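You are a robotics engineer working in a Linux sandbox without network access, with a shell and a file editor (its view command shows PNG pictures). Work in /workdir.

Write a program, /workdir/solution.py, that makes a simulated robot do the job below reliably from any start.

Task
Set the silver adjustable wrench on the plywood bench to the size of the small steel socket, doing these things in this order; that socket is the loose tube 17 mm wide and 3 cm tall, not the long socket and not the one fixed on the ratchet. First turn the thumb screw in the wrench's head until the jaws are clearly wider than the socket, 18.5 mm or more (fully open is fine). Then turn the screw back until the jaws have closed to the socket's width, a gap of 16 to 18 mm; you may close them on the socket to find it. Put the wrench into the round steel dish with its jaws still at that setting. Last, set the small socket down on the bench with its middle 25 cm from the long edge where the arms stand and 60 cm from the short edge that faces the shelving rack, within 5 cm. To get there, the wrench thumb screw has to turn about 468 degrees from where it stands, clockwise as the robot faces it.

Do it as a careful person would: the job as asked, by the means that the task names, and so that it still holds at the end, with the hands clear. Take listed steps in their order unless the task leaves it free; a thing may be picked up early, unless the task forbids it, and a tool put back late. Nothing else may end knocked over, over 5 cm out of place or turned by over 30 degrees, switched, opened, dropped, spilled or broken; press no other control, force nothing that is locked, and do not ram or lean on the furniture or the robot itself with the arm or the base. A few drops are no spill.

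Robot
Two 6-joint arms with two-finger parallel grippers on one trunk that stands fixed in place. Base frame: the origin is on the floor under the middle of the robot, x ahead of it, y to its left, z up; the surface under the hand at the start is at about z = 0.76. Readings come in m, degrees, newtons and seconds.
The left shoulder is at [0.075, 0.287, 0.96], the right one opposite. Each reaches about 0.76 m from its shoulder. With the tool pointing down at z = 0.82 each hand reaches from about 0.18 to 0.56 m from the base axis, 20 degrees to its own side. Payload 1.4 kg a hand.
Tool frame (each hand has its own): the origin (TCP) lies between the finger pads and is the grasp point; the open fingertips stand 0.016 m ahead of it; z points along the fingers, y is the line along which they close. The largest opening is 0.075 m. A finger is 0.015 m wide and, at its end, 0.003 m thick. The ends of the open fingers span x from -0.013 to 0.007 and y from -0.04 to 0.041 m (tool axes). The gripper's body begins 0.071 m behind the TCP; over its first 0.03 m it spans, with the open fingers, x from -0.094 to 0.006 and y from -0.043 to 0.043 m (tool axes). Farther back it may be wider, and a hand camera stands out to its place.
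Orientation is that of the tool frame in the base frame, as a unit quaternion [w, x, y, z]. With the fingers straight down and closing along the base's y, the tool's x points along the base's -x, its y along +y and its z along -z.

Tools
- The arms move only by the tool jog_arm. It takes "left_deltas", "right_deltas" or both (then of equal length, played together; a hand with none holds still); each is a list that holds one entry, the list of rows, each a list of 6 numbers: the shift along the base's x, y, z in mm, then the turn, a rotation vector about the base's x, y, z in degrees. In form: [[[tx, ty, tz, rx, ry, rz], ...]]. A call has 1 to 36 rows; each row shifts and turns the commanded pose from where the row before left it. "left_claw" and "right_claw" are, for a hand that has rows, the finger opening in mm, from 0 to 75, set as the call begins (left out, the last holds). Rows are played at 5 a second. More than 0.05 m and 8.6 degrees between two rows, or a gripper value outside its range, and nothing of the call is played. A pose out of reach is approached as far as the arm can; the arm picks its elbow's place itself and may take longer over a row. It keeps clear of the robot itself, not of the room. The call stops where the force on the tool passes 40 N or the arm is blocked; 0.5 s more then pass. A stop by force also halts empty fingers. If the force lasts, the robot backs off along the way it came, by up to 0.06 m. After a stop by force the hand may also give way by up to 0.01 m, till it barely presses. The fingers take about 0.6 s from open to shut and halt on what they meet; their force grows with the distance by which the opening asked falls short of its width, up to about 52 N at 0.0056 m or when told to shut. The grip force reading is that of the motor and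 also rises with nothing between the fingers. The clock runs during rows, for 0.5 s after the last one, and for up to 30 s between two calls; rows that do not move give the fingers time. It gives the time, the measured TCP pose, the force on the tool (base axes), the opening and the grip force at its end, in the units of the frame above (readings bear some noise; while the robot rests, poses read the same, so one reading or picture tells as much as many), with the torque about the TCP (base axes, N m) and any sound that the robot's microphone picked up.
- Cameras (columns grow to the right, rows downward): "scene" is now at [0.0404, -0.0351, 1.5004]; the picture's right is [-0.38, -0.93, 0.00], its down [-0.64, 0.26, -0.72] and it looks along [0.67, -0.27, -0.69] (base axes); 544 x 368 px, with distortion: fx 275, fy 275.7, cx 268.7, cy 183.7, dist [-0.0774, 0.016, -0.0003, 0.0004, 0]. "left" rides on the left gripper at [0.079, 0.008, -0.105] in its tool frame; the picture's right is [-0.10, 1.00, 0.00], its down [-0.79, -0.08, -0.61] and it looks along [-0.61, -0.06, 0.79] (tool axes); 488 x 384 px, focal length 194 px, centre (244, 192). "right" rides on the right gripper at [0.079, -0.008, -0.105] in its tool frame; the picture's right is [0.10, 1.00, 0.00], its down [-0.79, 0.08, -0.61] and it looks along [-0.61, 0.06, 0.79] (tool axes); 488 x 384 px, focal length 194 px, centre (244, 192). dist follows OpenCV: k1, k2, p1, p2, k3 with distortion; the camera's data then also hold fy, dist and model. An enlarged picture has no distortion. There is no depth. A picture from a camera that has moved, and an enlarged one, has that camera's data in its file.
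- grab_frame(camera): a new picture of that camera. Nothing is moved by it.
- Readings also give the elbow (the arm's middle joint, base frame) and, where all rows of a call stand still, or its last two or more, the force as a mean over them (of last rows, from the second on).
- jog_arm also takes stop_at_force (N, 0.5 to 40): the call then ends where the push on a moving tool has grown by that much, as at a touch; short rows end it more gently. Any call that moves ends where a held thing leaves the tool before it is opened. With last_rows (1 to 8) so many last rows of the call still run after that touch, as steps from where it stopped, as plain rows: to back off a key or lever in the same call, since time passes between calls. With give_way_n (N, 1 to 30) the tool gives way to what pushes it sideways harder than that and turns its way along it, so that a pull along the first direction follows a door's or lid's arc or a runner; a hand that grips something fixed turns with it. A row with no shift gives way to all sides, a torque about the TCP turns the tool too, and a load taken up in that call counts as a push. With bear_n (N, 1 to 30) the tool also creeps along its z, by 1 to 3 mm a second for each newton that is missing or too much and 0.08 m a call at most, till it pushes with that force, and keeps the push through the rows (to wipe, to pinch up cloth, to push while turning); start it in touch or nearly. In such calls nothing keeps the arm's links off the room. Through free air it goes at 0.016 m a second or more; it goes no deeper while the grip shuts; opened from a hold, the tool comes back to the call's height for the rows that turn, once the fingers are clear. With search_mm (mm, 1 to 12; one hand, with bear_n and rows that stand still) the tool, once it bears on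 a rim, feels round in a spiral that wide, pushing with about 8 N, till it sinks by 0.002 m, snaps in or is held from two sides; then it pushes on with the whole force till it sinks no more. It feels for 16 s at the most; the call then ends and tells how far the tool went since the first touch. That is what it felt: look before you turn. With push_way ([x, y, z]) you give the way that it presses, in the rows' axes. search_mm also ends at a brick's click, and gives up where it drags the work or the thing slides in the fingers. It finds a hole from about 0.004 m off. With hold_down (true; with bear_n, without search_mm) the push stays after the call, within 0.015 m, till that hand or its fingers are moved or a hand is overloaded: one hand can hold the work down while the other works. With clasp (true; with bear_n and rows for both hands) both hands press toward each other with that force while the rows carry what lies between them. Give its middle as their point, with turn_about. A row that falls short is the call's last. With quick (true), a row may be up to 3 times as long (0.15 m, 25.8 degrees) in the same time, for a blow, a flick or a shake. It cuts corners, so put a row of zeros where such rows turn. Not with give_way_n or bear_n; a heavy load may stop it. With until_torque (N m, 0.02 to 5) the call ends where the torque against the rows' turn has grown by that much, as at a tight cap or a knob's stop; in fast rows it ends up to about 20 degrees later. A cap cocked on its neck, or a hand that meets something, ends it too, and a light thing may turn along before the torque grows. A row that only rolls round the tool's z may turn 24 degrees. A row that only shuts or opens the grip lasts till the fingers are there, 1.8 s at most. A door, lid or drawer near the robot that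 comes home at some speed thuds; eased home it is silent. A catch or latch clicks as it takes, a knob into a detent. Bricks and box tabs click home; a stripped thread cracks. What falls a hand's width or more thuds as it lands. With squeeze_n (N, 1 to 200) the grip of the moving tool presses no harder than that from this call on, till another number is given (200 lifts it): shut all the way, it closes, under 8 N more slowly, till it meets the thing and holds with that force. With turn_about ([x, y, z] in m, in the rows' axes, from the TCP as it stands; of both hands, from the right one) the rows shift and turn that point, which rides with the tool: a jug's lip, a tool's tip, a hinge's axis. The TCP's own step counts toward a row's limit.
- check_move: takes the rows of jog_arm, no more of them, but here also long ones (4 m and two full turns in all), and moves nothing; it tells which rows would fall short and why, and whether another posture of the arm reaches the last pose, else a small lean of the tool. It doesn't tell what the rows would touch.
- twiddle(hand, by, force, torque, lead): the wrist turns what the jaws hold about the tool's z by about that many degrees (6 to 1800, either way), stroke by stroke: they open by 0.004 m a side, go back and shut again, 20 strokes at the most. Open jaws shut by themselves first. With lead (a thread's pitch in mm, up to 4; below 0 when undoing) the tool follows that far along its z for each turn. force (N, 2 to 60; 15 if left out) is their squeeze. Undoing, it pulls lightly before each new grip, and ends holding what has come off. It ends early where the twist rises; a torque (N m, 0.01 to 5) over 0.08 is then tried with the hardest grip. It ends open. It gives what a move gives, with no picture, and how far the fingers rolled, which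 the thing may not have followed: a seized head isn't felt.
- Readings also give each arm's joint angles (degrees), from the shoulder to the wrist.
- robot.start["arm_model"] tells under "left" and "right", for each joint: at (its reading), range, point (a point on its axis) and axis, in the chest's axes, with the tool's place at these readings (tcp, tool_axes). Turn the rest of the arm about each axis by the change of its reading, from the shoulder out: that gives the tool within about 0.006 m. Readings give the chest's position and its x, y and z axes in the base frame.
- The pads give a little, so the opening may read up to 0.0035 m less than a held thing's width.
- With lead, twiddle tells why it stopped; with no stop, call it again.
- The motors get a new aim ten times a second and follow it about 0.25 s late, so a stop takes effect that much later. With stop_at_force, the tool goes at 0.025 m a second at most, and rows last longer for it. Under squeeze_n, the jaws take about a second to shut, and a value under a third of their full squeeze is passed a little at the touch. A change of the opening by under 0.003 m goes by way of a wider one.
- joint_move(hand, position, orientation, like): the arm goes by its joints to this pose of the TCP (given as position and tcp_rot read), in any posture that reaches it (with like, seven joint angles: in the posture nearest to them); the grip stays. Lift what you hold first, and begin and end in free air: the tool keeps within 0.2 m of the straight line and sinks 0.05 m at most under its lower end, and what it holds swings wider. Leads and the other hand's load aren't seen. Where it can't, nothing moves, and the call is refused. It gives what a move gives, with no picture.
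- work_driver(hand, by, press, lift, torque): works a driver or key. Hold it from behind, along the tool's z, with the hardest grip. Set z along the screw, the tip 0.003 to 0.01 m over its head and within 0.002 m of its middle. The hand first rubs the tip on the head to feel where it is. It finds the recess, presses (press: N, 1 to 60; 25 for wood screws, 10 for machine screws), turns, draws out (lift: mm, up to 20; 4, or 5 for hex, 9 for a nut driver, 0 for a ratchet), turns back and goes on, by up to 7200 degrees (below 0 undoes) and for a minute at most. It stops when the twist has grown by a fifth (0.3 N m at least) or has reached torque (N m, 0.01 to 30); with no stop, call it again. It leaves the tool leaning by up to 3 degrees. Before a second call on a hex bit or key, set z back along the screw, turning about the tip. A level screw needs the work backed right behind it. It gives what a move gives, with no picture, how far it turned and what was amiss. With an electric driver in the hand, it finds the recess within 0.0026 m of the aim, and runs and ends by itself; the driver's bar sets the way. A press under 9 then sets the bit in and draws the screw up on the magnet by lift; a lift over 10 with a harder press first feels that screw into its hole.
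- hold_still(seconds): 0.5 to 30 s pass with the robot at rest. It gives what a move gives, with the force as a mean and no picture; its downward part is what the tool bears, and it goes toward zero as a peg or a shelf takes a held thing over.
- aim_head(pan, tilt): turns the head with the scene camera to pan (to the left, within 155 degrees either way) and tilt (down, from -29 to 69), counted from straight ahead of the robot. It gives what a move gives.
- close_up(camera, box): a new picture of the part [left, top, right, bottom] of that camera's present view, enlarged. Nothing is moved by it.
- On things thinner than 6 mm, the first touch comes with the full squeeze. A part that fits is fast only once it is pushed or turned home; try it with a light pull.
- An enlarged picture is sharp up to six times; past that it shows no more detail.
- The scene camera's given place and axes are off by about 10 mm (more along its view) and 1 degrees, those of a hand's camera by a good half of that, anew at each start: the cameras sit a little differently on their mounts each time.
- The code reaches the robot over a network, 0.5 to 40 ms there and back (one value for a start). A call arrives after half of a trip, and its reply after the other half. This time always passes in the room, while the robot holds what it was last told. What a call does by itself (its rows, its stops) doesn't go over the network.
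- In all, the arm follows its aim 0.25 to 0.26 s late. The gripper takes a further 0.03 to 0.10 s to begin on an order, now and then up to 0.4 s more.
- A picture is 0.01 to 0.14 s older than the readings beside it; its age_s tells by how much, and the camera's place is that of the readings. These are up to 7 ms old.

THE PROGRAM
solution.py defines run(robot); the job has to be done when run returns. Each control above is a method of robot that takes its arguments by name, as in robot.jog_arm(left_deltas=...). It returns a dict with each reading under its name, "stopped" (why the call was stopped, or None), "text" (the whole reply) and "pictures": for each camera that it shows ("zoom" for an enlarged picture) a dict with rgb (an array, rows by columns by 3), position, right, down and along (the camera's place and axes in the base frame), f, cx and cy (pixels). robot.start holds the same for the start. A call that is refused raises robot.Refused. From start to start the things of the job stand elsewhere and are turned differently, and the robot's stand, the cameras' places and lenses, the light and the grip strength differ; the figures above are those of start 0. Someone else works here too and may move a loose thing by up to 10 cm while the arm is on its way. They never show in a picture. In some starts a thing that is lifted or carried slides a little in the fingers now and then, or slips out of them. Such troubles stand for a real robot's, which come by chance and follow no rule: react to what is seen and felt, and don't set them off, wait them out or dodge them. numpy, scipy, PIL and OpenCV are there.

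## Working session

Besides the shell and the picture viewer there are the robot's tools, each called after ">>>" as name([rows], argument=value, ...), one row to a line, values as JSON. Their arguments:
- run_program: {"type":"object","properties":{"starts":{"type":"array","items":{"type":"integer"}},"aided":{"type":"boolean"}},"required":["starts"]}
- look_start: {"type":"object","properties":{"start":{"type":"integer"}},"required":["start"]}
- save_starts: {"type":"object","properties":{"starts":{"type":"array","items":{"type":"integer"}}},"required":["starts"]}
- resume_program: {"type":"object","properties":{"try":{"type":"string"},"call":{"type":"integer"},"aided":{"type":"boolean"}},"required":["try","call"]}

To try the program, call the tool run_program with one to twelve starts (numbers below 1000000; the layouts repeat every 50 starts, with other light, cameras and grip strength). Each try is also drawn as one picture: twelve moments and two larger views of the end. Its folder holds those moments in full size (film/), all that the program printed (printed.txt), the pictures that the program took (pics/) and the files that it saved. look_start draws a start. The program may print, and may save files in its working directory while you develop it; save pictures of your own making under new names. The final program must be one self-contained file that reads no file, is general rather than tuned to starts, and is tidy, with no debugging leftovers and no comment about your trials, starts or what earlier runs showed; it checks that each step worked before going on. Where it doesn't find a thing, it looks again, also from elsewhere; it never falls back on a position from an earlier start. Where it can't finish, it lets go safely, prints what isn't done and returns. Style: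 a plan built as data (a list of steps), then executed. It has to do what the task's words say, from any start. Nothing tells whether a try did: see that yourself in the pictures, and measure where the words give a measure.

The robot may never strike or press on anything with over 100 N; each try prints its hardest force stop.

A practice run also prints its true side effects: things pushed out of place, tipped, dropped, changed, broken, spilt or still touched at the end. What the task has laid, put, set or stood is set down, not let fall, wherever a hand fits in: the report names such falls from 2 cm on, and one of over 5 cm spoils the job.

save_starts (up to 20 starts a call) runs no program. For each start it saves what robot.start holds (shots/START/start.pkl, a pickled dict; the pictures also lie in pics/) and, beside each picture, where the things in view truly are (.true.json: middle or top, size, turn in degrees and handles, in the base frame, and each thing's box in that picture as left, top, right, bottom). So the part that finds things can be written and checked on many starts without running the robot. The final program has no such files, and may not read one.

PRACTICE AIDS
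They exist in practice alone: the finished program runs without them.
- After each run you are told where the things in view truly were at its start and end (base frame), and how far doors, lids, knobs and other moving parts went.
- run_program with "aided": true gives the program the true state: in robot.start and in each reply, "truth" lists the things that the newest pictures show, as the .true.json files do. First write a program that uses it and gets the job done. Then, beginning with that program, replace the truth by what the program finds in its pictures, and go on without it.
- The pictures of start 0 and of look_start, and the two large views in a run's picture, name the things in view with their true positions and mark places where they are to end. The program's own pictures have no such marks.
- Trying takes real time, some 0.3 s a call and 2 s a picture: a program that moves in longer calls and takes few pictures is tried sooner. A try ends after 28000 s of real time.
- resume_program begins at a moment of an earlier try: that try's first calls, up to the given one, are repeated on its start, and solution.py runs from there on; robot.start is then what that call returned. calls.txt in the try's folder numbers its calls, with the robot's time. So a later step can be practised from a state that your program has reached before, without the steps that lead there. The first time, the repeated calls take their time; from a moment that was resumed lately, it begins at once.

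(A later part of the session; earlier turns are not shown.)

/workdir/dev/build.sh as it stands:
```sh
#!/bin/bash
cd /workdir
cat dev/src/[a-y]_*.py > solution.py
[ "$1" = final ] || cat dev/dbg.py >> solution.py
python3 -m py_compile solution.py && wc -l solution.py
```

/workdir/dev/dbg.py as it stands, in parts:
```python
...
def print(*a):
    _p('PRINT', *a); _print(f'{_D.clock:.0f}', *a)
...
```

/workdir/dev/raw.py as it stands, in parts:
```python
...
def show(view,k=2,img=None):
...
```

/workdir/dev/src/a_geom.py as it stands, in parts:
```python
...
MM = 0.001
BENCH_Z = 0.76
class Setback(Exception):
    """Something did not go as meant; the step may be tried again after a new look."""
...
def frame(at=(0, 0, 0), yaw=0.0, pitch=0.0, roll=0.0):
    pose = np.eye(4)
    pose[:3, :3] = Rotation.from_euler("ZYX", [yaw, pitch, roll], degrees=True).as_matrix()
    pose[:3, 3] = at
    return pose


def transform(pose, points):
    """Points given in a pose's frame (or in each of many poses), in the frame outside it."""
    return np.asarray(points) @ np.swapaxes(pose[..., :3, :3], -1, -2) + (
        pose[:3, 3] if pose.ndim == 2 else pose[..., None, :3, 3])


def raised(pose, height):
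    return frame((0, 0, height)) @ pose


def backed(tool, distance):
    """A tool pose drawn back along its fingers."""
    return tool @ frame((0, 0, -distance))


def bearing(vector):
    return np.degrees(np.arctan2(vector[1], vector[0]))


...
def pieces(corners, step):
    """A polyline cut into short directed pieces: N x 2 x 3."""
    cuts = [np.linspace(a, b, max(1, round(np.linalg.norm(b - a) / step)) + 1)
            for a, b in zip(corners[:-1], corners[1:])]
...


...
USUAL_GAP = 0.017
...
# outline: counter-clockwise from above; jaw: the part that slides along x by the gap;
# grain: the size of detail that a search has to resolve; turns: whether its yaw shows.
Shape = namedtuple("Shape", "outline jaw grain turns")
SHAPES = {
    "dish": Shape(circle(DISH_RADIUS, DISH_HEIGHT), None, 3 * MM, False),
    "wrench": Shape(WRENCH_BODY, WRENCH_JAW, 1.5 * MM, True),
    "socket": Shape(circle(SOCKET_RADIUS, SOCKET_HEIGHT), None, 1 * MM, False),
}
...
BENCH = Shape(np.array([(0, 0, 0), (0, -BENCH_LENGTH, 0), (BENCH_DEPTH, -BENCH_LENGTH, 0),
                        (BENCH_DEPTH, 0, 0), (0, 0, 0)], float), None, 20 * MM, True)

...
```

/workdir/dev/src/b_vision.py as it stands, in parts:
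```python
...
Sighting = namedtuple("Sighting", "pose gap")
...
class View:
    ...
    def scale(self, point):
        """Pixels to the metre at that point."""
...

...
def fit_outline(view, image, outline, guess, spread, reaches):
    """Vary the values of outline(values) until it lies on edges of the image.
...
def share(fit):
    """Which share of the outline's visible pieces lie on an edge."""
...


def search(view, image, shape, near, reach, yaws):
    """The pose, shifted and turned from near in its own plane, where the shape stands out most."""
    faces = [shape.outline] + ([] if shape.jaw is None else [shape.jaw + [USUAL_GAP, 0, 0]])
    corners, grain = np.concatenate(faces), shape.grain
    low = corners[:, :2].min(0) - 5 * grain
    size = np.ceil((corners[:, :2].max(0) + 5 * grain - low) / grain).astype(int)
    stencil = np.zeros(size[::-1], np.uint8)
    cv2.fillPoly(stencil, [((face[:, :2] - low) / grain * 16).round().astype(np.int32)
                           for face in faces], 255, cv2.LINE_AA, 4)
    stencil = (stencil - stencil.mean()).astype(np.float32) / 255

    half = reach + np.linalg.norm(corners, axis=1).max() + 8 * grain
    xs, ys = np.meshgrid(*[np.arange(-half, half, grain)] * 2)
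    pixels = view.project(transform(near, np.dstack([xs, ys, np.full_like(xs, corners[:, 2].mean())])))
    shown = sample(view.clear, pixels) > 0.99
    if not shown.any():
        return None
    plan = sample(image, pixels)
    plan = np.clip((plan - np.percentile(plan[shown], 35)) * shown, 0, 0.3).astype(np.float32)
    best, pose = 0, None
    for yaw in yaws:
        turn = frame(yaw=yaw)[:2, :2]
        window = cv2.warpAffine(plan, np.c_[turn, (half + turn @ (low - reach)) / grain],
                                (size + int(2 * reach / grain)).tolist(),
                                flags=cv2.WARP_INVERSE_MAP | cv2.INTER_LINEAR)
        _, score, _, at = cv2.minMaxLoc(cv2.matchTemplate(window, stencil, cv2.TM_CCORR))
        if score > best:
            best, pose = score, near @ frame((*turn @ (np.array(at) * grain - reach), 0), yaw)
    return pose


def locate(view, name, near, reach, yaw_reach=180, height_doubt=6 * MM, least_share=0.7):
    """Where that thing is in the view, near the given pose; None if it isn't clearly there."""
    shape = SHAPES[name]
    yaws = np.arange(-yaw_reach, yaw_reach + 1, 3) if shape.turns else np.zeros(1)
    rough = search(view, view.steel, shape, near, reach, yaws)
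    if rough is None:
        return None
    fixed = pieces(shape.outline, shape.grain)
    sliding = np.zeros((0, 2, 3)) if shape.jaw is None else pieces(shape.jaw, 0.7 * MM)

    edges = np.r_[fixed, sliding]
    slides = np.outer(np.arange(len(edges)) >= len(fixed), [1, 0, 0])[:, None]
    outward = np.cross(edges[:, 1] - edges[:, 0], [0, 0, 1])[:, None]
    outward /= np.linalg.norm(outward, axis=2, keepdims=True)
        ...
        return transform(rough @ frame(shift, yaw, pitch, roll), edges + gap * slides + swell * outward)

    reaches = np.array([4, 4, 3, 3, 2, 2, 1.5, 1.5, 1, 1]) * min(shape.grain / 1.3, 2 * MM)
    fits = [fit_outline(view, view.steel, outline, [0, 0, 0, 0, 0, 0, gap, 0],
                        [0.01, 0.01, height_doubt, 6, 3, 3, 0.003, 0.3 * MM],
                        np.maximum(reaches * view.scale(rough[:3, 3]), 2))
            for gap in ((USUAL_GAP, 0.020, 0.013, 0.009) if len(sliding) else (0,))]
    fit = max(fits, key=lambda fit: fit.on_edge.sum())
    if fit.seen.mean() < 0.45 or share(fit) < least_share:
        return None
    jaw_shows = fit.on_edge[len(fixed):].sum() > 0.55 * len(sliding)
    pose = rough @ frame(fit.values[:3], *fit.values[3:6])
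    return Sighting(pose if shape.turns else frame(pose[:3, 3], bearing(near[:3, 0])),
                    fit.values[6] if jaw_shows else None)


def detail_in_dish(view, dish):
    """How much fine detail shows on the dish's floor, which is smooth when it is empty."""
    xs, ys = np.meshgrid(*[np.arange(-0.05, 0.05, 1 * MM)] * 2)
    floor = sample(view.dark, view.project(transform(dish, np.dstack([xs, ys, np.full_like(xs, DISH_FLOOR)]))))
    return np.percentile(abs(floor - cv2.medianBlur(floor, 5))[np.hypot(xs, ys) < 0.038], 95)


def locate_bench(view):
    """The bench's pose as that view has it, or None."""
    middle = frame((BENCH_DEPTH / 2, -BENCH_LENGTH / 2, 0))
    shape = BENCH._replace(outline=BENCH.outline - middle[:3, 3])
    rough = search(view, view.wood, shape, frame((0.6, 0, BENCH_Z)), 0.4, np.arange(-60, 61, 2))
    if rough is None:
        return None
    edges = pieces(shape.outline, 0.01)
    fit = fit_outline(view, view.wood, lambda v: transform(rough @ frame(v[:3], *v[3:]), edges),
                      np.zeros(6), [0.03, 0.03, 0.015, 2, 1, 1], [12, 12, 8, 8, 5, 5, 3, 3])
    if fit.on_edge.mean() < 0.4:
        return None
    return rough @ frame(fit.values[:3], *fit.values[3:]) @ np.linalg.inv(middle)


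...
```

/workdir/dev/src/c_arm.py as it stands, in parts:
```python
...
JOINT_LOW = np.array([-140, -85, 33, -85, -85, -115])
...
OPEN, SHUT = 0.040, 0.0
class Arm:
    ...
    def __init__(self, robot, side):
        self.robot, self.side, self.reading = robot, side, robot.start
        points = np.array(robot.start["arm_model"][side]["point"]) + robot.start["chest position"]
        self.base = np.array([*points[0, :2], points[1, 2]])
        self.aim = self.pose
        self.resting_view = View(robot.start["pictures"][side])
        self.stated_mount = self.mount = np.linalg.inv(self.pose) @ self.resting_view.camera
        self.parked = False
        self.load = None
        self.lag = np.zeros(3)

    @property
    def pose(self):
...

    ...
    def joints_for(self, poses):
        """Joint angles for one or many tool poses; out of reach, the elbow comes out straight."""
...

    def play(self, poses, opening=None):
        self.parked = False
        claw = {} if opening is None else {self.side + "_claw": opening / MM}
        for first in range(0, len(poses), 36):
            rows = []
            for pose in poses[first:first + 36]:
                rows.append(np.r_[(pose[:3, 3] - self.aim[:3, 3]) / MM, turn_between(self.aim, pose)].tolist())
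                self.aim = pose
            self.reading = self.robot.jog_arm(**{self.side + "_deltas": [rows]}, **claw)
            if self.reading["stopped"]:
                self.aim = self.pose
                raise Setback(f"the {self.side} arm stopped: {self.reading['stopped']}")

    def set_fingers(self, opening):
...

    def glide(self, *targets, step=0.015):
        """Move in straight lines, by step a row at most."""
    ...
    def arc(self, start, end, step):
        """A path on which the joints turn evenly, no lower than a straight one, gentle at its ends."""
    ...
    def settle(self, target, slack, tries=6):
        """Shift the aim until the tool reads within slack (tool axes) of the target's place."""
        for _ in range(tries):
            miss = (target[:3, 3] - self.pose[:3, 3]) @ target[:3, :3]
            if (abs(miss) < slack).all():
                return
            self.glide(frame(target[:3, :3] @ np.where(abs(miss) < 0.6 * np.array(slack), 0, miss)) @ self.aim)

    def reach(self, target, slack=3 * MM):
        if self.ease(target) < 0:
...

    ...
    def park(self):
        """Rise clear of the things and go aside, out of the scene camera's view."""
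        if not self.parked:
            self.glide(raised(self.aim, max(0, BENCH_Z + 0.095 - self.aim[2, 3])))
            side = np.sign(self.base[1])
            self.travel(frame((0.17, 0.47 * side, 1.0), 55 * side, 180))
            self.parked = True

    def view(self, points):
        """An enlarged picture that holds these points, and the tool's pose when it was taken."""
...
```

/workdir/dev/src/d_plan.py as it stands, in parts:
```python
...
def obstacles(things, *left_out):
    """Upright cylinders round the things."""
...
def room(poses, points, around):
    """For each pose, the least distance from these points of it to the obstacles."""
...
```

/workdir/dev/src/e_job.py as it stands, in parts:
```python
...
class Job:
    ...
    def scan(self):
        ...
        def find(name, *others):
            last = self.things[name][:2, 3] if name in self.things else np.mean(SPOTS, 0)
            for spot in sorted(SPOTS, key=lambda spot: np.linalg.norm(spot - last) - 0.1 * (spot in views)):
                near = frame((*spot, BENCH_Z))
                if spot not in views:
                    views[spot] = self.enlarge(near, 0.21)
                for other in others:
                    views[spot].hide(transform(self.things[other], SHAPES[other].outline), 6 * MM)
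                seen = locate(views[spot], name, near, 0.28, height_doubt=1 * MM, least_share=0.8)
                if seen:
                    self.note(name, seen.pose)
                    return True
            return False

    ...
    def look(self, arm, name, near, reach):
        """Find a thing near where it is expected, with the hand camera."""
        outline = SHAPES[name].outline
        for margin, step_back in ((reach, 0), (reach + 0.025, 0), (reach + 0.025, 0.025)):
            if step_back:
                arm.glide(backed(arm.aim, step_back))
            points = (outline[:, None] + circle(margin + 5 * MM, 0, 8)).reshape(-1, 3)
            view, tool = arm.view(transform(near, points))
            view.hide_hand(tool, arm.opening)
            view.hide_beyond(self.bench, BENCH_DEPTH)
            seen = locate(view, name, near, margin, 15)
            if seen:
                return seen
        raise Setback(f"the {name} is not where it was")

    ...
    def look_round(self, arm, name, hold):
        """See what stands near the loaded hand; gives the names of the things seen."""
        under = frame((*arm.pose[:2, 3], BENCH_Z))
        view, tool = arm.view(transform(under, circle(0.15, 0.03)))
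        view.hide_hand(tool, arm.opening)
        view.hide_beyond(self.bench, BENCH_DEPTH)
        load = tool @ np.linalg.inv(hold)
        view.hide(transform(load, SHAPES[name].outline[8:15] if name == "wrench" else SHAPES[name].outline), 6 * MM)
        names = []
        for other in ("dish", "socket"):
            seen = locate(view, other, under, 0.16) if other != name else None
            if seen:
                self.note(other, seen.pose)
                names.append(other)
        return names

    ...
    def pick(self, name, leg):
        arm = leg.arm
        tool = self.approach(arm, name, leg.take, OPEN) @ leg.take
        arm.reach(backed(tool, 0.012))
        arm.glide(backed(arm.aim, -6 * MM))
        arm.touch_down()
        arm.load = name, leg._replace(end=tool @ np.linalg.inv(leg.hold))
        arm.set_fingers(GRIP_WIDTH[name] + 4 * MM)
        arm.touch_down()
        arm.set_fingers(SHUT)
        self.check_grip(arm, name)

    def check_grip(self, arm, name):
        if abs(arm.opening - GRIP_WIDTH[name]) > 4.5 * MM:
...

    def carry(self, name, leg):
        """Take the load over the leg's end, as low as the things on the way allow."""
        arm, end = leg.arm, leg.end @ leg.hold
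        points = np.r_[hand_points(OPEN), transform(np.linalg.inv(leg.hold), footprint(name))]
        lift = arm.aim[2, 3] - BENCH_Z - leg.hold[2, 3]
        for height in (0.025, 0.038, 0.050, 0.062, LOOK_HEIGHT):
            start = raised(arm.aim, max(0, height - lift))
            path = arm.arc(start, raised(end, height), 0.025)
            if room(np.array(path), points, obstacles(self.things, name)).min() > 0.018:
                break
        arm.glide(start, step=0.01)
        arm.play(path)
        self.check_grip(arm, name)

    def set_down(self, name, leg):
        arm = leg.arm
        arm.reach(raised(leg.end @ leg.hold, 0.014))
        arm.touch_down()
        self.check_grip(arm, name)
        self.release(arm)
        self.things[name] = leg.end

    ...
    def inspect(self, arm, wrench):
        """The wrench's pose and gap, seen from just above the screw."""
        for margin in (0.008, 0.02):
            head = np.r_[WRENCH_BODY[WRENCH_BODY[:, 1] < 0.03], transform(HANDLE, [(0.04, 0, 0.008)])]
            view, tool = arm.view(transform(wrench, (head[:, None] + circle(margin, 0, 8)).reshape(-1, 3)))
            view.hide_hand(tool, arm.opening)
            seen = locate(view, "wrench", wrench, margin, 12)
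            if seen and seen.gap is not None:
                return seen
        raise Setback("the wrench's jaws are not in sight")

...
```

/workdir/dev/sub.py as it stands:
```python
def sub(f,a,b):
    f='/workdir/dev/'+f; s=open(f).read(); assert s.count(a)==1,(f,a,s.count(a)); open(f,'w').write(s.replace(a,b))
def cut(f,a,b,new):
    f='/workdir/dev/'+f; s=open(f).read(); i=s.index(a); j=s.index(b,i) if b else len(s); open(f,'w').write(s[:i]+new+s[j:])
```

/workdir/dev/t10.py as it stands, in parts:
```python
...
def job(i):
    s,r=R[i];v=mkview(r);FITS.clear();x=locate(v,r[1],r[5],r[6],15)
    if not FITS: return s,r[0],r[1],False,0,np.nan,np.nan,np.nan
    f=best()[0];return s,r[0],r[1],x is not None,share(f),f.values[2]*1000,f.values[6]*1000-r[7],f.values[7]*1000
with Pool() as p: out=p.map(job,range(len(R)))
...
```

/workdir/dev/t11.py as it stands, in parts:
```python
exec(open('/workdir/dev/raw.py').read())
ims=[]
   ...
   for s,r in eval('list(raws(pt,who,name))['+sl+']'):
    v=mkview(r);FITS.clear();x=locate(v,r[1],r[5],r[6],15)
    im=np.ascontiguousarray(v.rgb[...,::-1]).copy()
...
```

```bash
cd /workdir; cat > /tmp/e.py <<'EOF'
import sys; sys.path.insert(0,'/workdir/dev')
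from sub import sub,cut
A='src/a_geom.py';B='src/b_vision.py';C='src/c_arm.py';D='src/d_plan.py';E='src/e_job.py'
sub(B,'''    """The pose, shifted and turned from near in its own plane, where the shape stands out most."""''','''    """Where, shifted and turned from near in its own plane, the shape stands out most: score, pose."""''')
sub(B,'''    if not shown.any():
        return None
''','''    if not shown.any():
        return 0, None
''')
sub(B,'''reach), 0), yaw)
    return pose
''','''reach), 0), yaw)
    return best, pose
''')
sub(B,'''    rough = search(view, view.steel, shape, near, reach, yaws)
''','''    heights = np.array([0, -1, 1, 2, 3] if height_doubt > 4 * MM else [0]) * height_doubt
    _, rough = max((search(view, view.steel, shape, raised(near, height), reach, yaws) for height in heights),
                   key=lambda found: found[0])
''')
sub(B,"    rough = search(view, view.wood,","    _, rough = search(view, view.wood,")
sub(B,"fit.seen.mean() < 0.45 or share(fit) < least_share","fit.seen.mean() < shape.least_seen or share(fit) < least_share")
sub(A,'''turns: whether its yaw shows.
Shape = namedtuple("Shape", "outline jaw grain turns")''','''turns: whether its yaw shows;
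# least_seen: the share of the outline that has to be in view.
Shape = namedtuple("Shape", "outline jaw grain turns least_seen")''')
sub(A,"3 * MM, False)","3 * MM, False, 0.45)");sub(A,"1.5 * MM, True)","1.5 * MM, True, 0.45)");sub(A,"1 * MM, False)","1 * MM, False, 0.8)");sub(A,"20 * MM, True)","20 * MM, True, 0.4)")
sub(B,"if fit.on_edge.mean() < 0.4:","if fit.on_edge.mean() < BENCH.least_seen:")
sub(E,'seen = locate(view, "wrench", wrench, margin, 12)','seen = locate(view, "wrench", wrench, margin, 12, height_doubt=4 * MM)')
sub(C,'''            if (abs(miss) < slack).all():
                return
''','''            if (abs(miss) < slack).all():
                return
            if np.linalg.norm(self.aim[:3, 3] - self.pose[:3, 3]) > 0.022:
                raise Setback(f"something holds the {self.side} hand back")
''')
sub(C,'''    def play(self''','''    def drawn_in(self, pose):
        """That pose, moved toward the shoulder as far as it takes to keep the elbow bent."""
        inward = (self.base - pose[:3, 3]) * [1, 1, 0]
        poses = np.array([frame(part * inward) @ pose for part in np.arange(0, 0.15, 0.01)])
        return poses[(self.joints_for(poses)[:, 2] > JOINT_LOW[2] + 3).argmax()]

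    def play(self''')
sub(C,"self.glide(raised(self.aim, max(0, BENCH_Z + 0.095 - self.aim[2, 3])))","self.glide(self.drawn_in(raised(self.aim, max(0, BENCH_Z + 0.105 - self.aim[2, 3]))))")
sub(C,"        self.load = None\n","        self.load = None\n        self.sag = 0\n")
sub(E,'''        arm.reach(backed(tool, 0.012))
        arm.glide(backed(arm.aim, -6 * MM))
''','''        arm.reach(raised(tool, 0.015))
        arm.glide(raised(arm.aim, -8 * MM))
''')
sub(E,'''        arm.set_fingers(SHUT)
        self.check_grip(arm, name)
''','''        arm.set_fingers(SHUT)
        arm.sag = max(0, arm.pose[2, 3] - BENCH_Z - leg.hold[2, 3])
        self.check_grip(arm, name)
''')
cut(E,"        lift = arm.aim[2, 3] - BENCH_Z","        self.check_grip(arm, name)\n\n    def set_down",'''        start = raised(arm.aim, BENCH_Z + leg.hold[2, 3] - arm.aim[2, 3])
        for height in np.arange(0.025, 0.08, 0.01):
            path = arm.arc(raised(start, height), raised(end, height), 0.025)
            if room(np.array(path), points, obstacles(self.things, name)).min() > 0.026:
                break
        lifted = arm.drawn_in(raised(start, height + arm.sag))
        arm.glide(lifted, step=0.01)
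        arm.settle(lifted, 6 * MM)
        arm.play(arm.arc(arm.aim, arm.drawn_in(raised(end, height + arm.sag)), 0.025))
''')
sub(E,"arm.reach(raised(leg.end @ leg.hold, 0.014))","arm.reach(raised(leg.end @ leg.hold, 0.016 + arm.sag))")
EOF
python3 /tmp/e.py; dev/build.sh; python3 dev/t11.py '018_start255+018_start205+018_start155+018_start305+017_start155,look,wrench,:2'; python3 dev/t10.py '01[678]*'
```

```text
1222 solution.py
10
('look', 'wrench') 210 miss [('155', np.float64(0.66)), ('155', np.float64(0.64))]
  share [0.64 0.66 0.75 0.76 0.8  0.82 0.83 0.83] dz [-5.3  2.9  6.1 12.  22.2] gap [-0.65 -0.42 -0.08  0.5   6.18] swell [-0.79 -0.51 -0.09  0.23  1.14]
('look', 'socket') 49 miss [('153', np.float64(0.89)), ('153', np.float64(0.96)), ('215', np.float64(0.67))]
  share [0.67 0.79 0.81 0.81 0.81 0.81 0.83 0.83] dz [-6.3 -3.5  0.2  3.   4.7] gap [-17.5  -17.36 -17.16 -16.68 -16.35] swell [-0.37 -0.18  0.    0.13  0.23]
('inspect', 'wrench') 126 miss []
  share [0.93 0.93 0.93 0.96 0.97 0.97 0.97 0.98] dz [4.2 5.3 6.  7.4 9.6] gap [-0.39 -0.3  -0.11  0.13  0.65] swell [-0.25 -0.15 -0.08 -0.01  0.06]
```

View /workdir/dev/m.png

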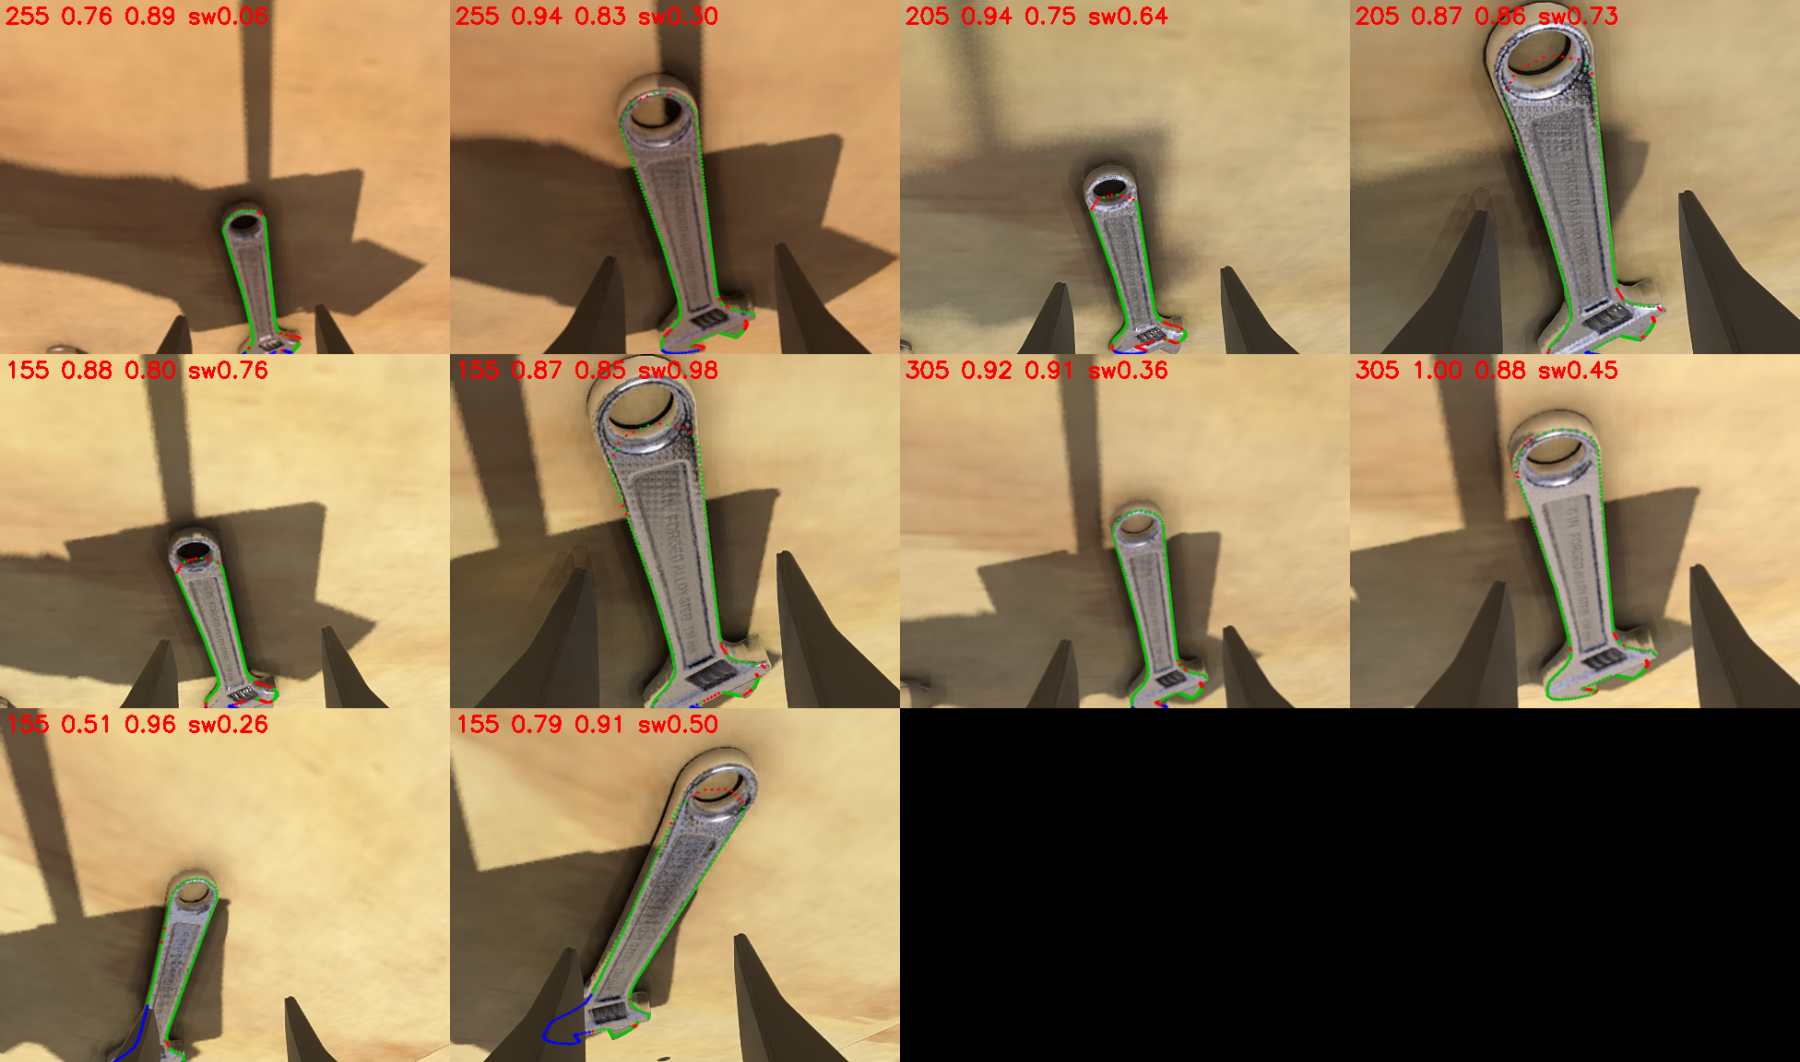

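```bash
cd /workdir; cat > /tmp/e.py <<'EOF'
import sys; sys.path.insert(0,'/workdir/dev')
from sub import sub,cut
A='src/a_geom.py';B='src/b_vision.py';C='src/c_arm.py';D='src/d_plan.py';E='src/e_job.py'
sub(B,'''    """Where, shifted and turned from near in its own plane, the shape stands out most: score, pose."""''','''    """The pose, shifted and turned from near in its own plane, where the shape stands out most."""''')
sub(B,"        return 0, None\n","        return None\n")
sub(B,"    return best, pose\n","    return pose\n")
sub(B,"    _, rough = search(view, view.wood,","    rough = search(view, view.wood,")
sub(A,'''turns: whether its yaw shows;
# least_seen: the share of the outline that has to be in view.
Shape = namedtuple("Shape", "outline jaw grain turns least_seen")''','''turns: whether its yaw shows.
Shape = namedtuple("Shape", "outline jaw grain turns")''')
sub(A,"3 * MM, False, 0.45)","3 * MM, False)");sub(A,"1.5 * MM, True, 0.45)","1.5 * MM, True)");sub(A,"1 * MM, False, 0.8)","1 * MM, False)");sub(A,"20 * MM, True, 0.4)","20 * MM, True)")
sub(B,"if fit.on_edge.mean() < BENCH.least_seen:","if fit.on_edge.mean() < 0.4:")
cut(B,'def locate(view','def detail_in_dish','''def locate(view, name, near, reach, yaw_reach=180, height_doubt=6 * MM, heights=(0,), strict=False):
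    """Where that thing is in the view, near the given pose; None if it isn't clearly there.

    The search is made at each of the heights over near; if strict, nearly all of it has to show.
    """
    shape = SHAPES[name]
    yaws = np.arange(-yaw_reach, yaw_reach + 1, 3) if shape.turns else np.zeros(1)
    fixed = pieces(shape.outline, shape.grain)
    edges = fixed if shape.jaw is None else np.r_[fixed, pieces(shape.jaw, 0.7 * MM)]
    on_jaw = np.arange(len(edges)) >= len(fixed)
    outward = np.cross(edges[:, 1] - edges[:, 0], [0, 0, 1])[:, None]
    outward /= np.linalg.norm(outward, axis=2, keepdims=True)
    reaches = np.array([4, 4, 3, 3, 2, 2, 1.5, 1.5, 1, 1]) * min(shape.grain / 1.3, 2 * MM)

    def refine(rough, first_gap):
        """Rounded edges look wider or narrower with the light, so the outline may swell."""
        def outline(values):
            gap, swell = values[6:]
            return transform(rough @ frame(values[:3], *values[3:6]),
                             edges + on_jaw[:, None, None] * [gap, 0, 0] + swell * outward)

        fit = fit_outline(view, view.steel, outline, [0, 0, 0, 0, 0, 0, first_gap, 0],
                          [0.01, 0.01, height_doubt, 6, 3, 3, 0.003, 0.3 * MM],
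                          np.maximum(reaches * view.scale(rough[:3, 3]), 2))
        return fit, rough @ frame(fit.values[:3], *fit.values[3:6])

    roughs = [search(view, view.steel, shape, raised(near, height), reach, yaws) for height in heights]
    found = [refine(rough, gap) for rough in roughs if rough is not None
             for gap in ((USUAL_GAP, 0.020, 0.013, 0.009) if on_jaw.any() else (0,))]
    if not found:
        return None
    fit, pose = max(found, key=lambda pair: pair[0].on_edge.sum())
    least_seen, least_share = (0.85, 0.8) if strict else (0.45, 0.7)
    if fit.seen.mean() < least_seen or share(fit) < least_share:
        return None
    return Sighting(pose if shape.turns else frame(pose[:3, 3], bearing(near[:3, 0])),
                    fit.values[6] if fit.on_edge[on_jaw].sum() > 0.55 * on_jaw.sum() else None)


''')
sub(E,'margin, 12, height_doubt=4 * MM)','margin, 12)')
sub(E,'least_share=0.8)','strict=True)')
sub(E,'seen = locate(view, name, near, margin, 15)','seen = locate(view, name, near, margin, 15, heights=(0, -0.006, 0.008, 0.016))')
sub(E,'locate(view, other, under, 0.16) if','locate(view, other, under, 0.16, strict=other == "socket") if')
sub('t11.py',"r[6],15)","r[6],15,heights=(0,-0.006,0.008,0.016) if r[0]=='look' else (0,))")
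sub('t10.py',"r[6],15)","r[6],15,heights=(0,-0.006,0.008,0.016) if r[0]=='look' else (0,))")
sub('t10.py',"f.values[2]*1000","((x.pose[2,3]-r[5][2,3])*1000 if x else 0)")
EOF
python3 /tmp/e.py; dev/build.sh; python3 dev/t11.py '018_start255+018_start205+018_start155+018_start305+017_start155,look,wrench,:2' '018_start215,look,socket,:2'; python3 dev/t10.py '01[678]*'
```

```text
1224 solution.py
12
('look', 'wrench') 210 miss []
  share [0.81 0.82 0.82 0.82 0.84 0.86 0.86 0.86] dz [-11.2  -2.5   0.7   8.8  16.4] gap [-0.66 -0.45 -0.11  0.37  4.8 ] swell [-0.81 -0.55 -0.1   0.14  0.66]
('look', 'socket') 49 miss []
  share [0.73 0.83 0.83 0.83 0.85 0.85 0.88 0.88] dz [-8.8 -5.7 -0.5  4.7 11.4] gap [-17.5  -17.36 -17.16 -16.68 -16.35] swell [-0.85 -0.43 -0.22  0.06  0.19]
('inspect', 'wrench') 126 miss []
  share [0.93 0.95 0.95 0.96 0.97 0.97 0.98 0.98] dz [-1.2 -0.4  0.3  1.8  3.8] gap [-0.5  -0.33 -0.18  0.05  0.6 ] swell [-0.26 -0.16 -0.09 -0.02  0.05]
```

View /workdir/dev/m.png

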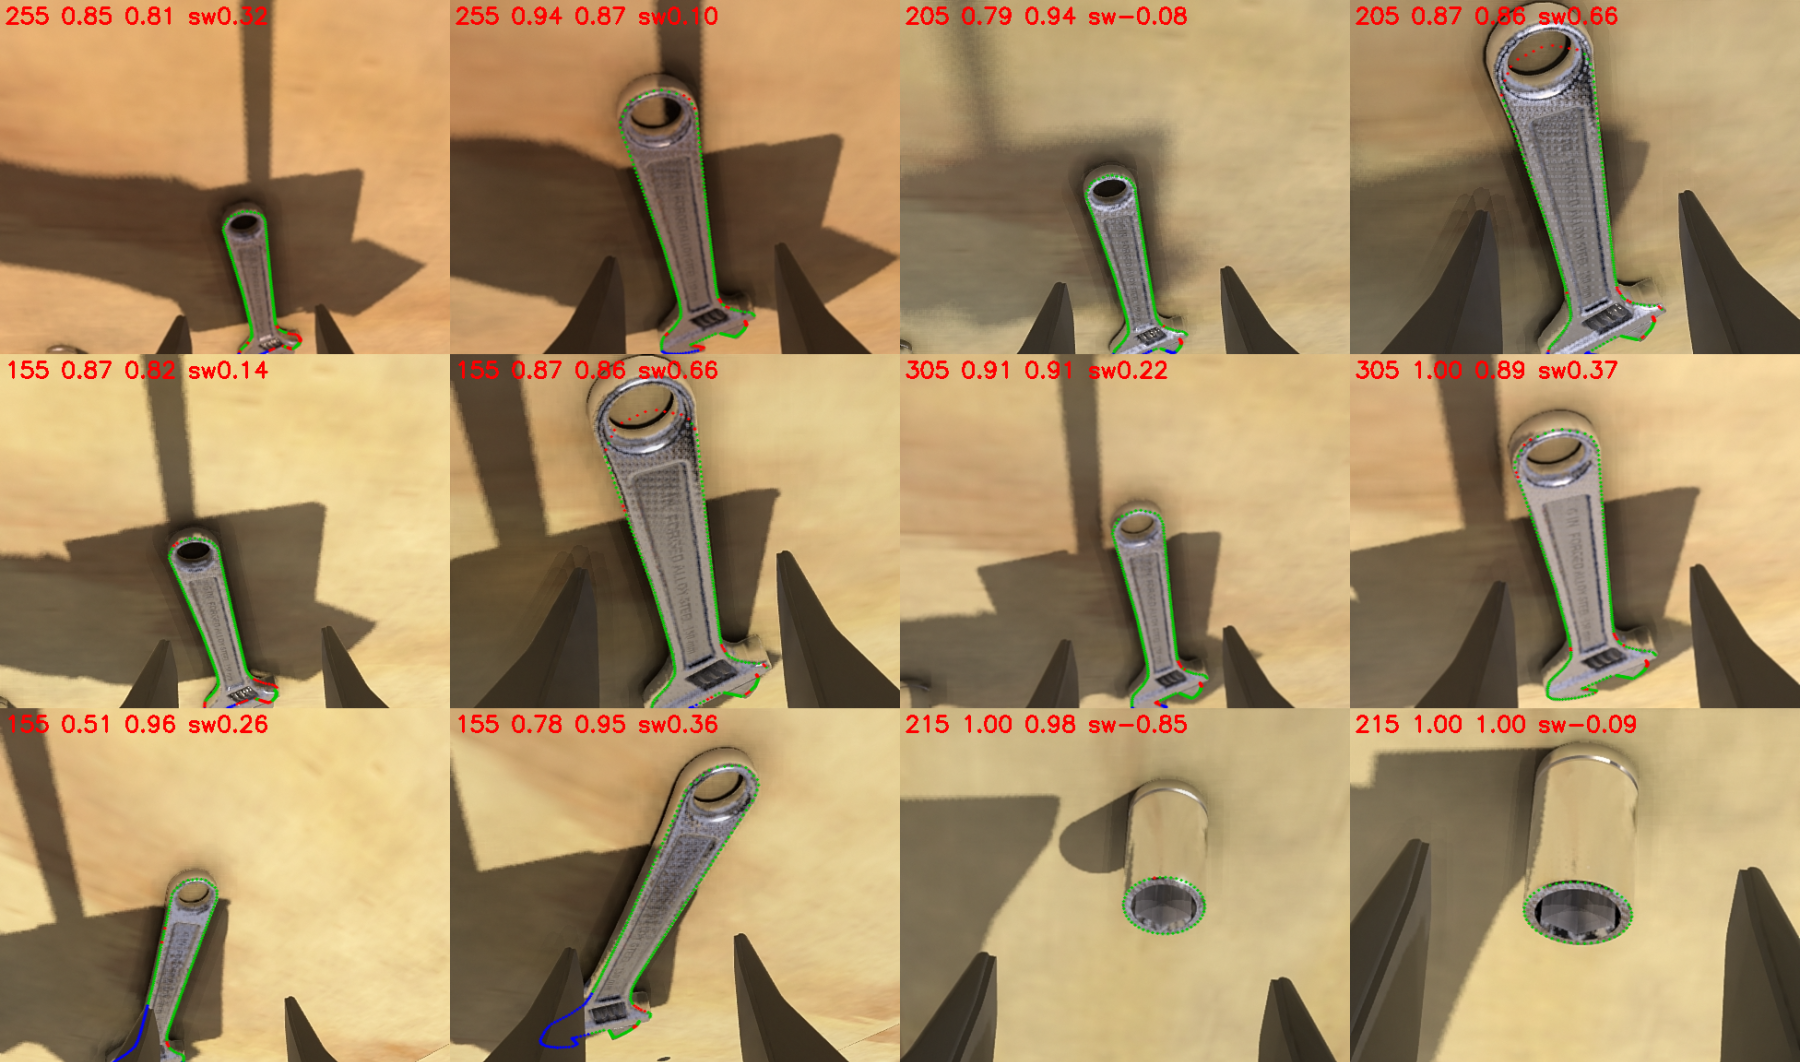

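```bash
cd /workdir; cat > /tmp/e.py <<'EOF'
import sys; sys.path.insert(0,'/workdir/dev')
from sub import sub,cut
E='src/e_job.py'
sub(E,'15, heights=(0, -0.006, 0.008, 0.016))','15, heights=heights)')
sub(E,'''        outline = SHAPES[name].outline
        for margin, step''','''        outline = SHAPES[name].outline
        heights = np.array([0, -6, 8, 16] if name == "wrench" else [0]) * MM    # an outstretched arm sags
        for margin, step''')
EOF
python3 /tmp/e.py; dev/build.sh; cat > dev/sum.py <<'EOF'
import glob,re,sys
for f in sorted(glob.glob(f'/workdir/runs/{sys.argv[1]}/log.txt')):
    print(f.split('runs/')[1].split('/')[0])
    for l in open(f):
        if re.search(sys.argv[2] if len(sys.argv)>2 else r'>>|NOT FOUND|PRINT S',l): print('  ',l.rstrip()[:int(sys.argv[3]) if len(sys.argv)>3 else 170])
EOF
```

```text
1225 solution.py
```

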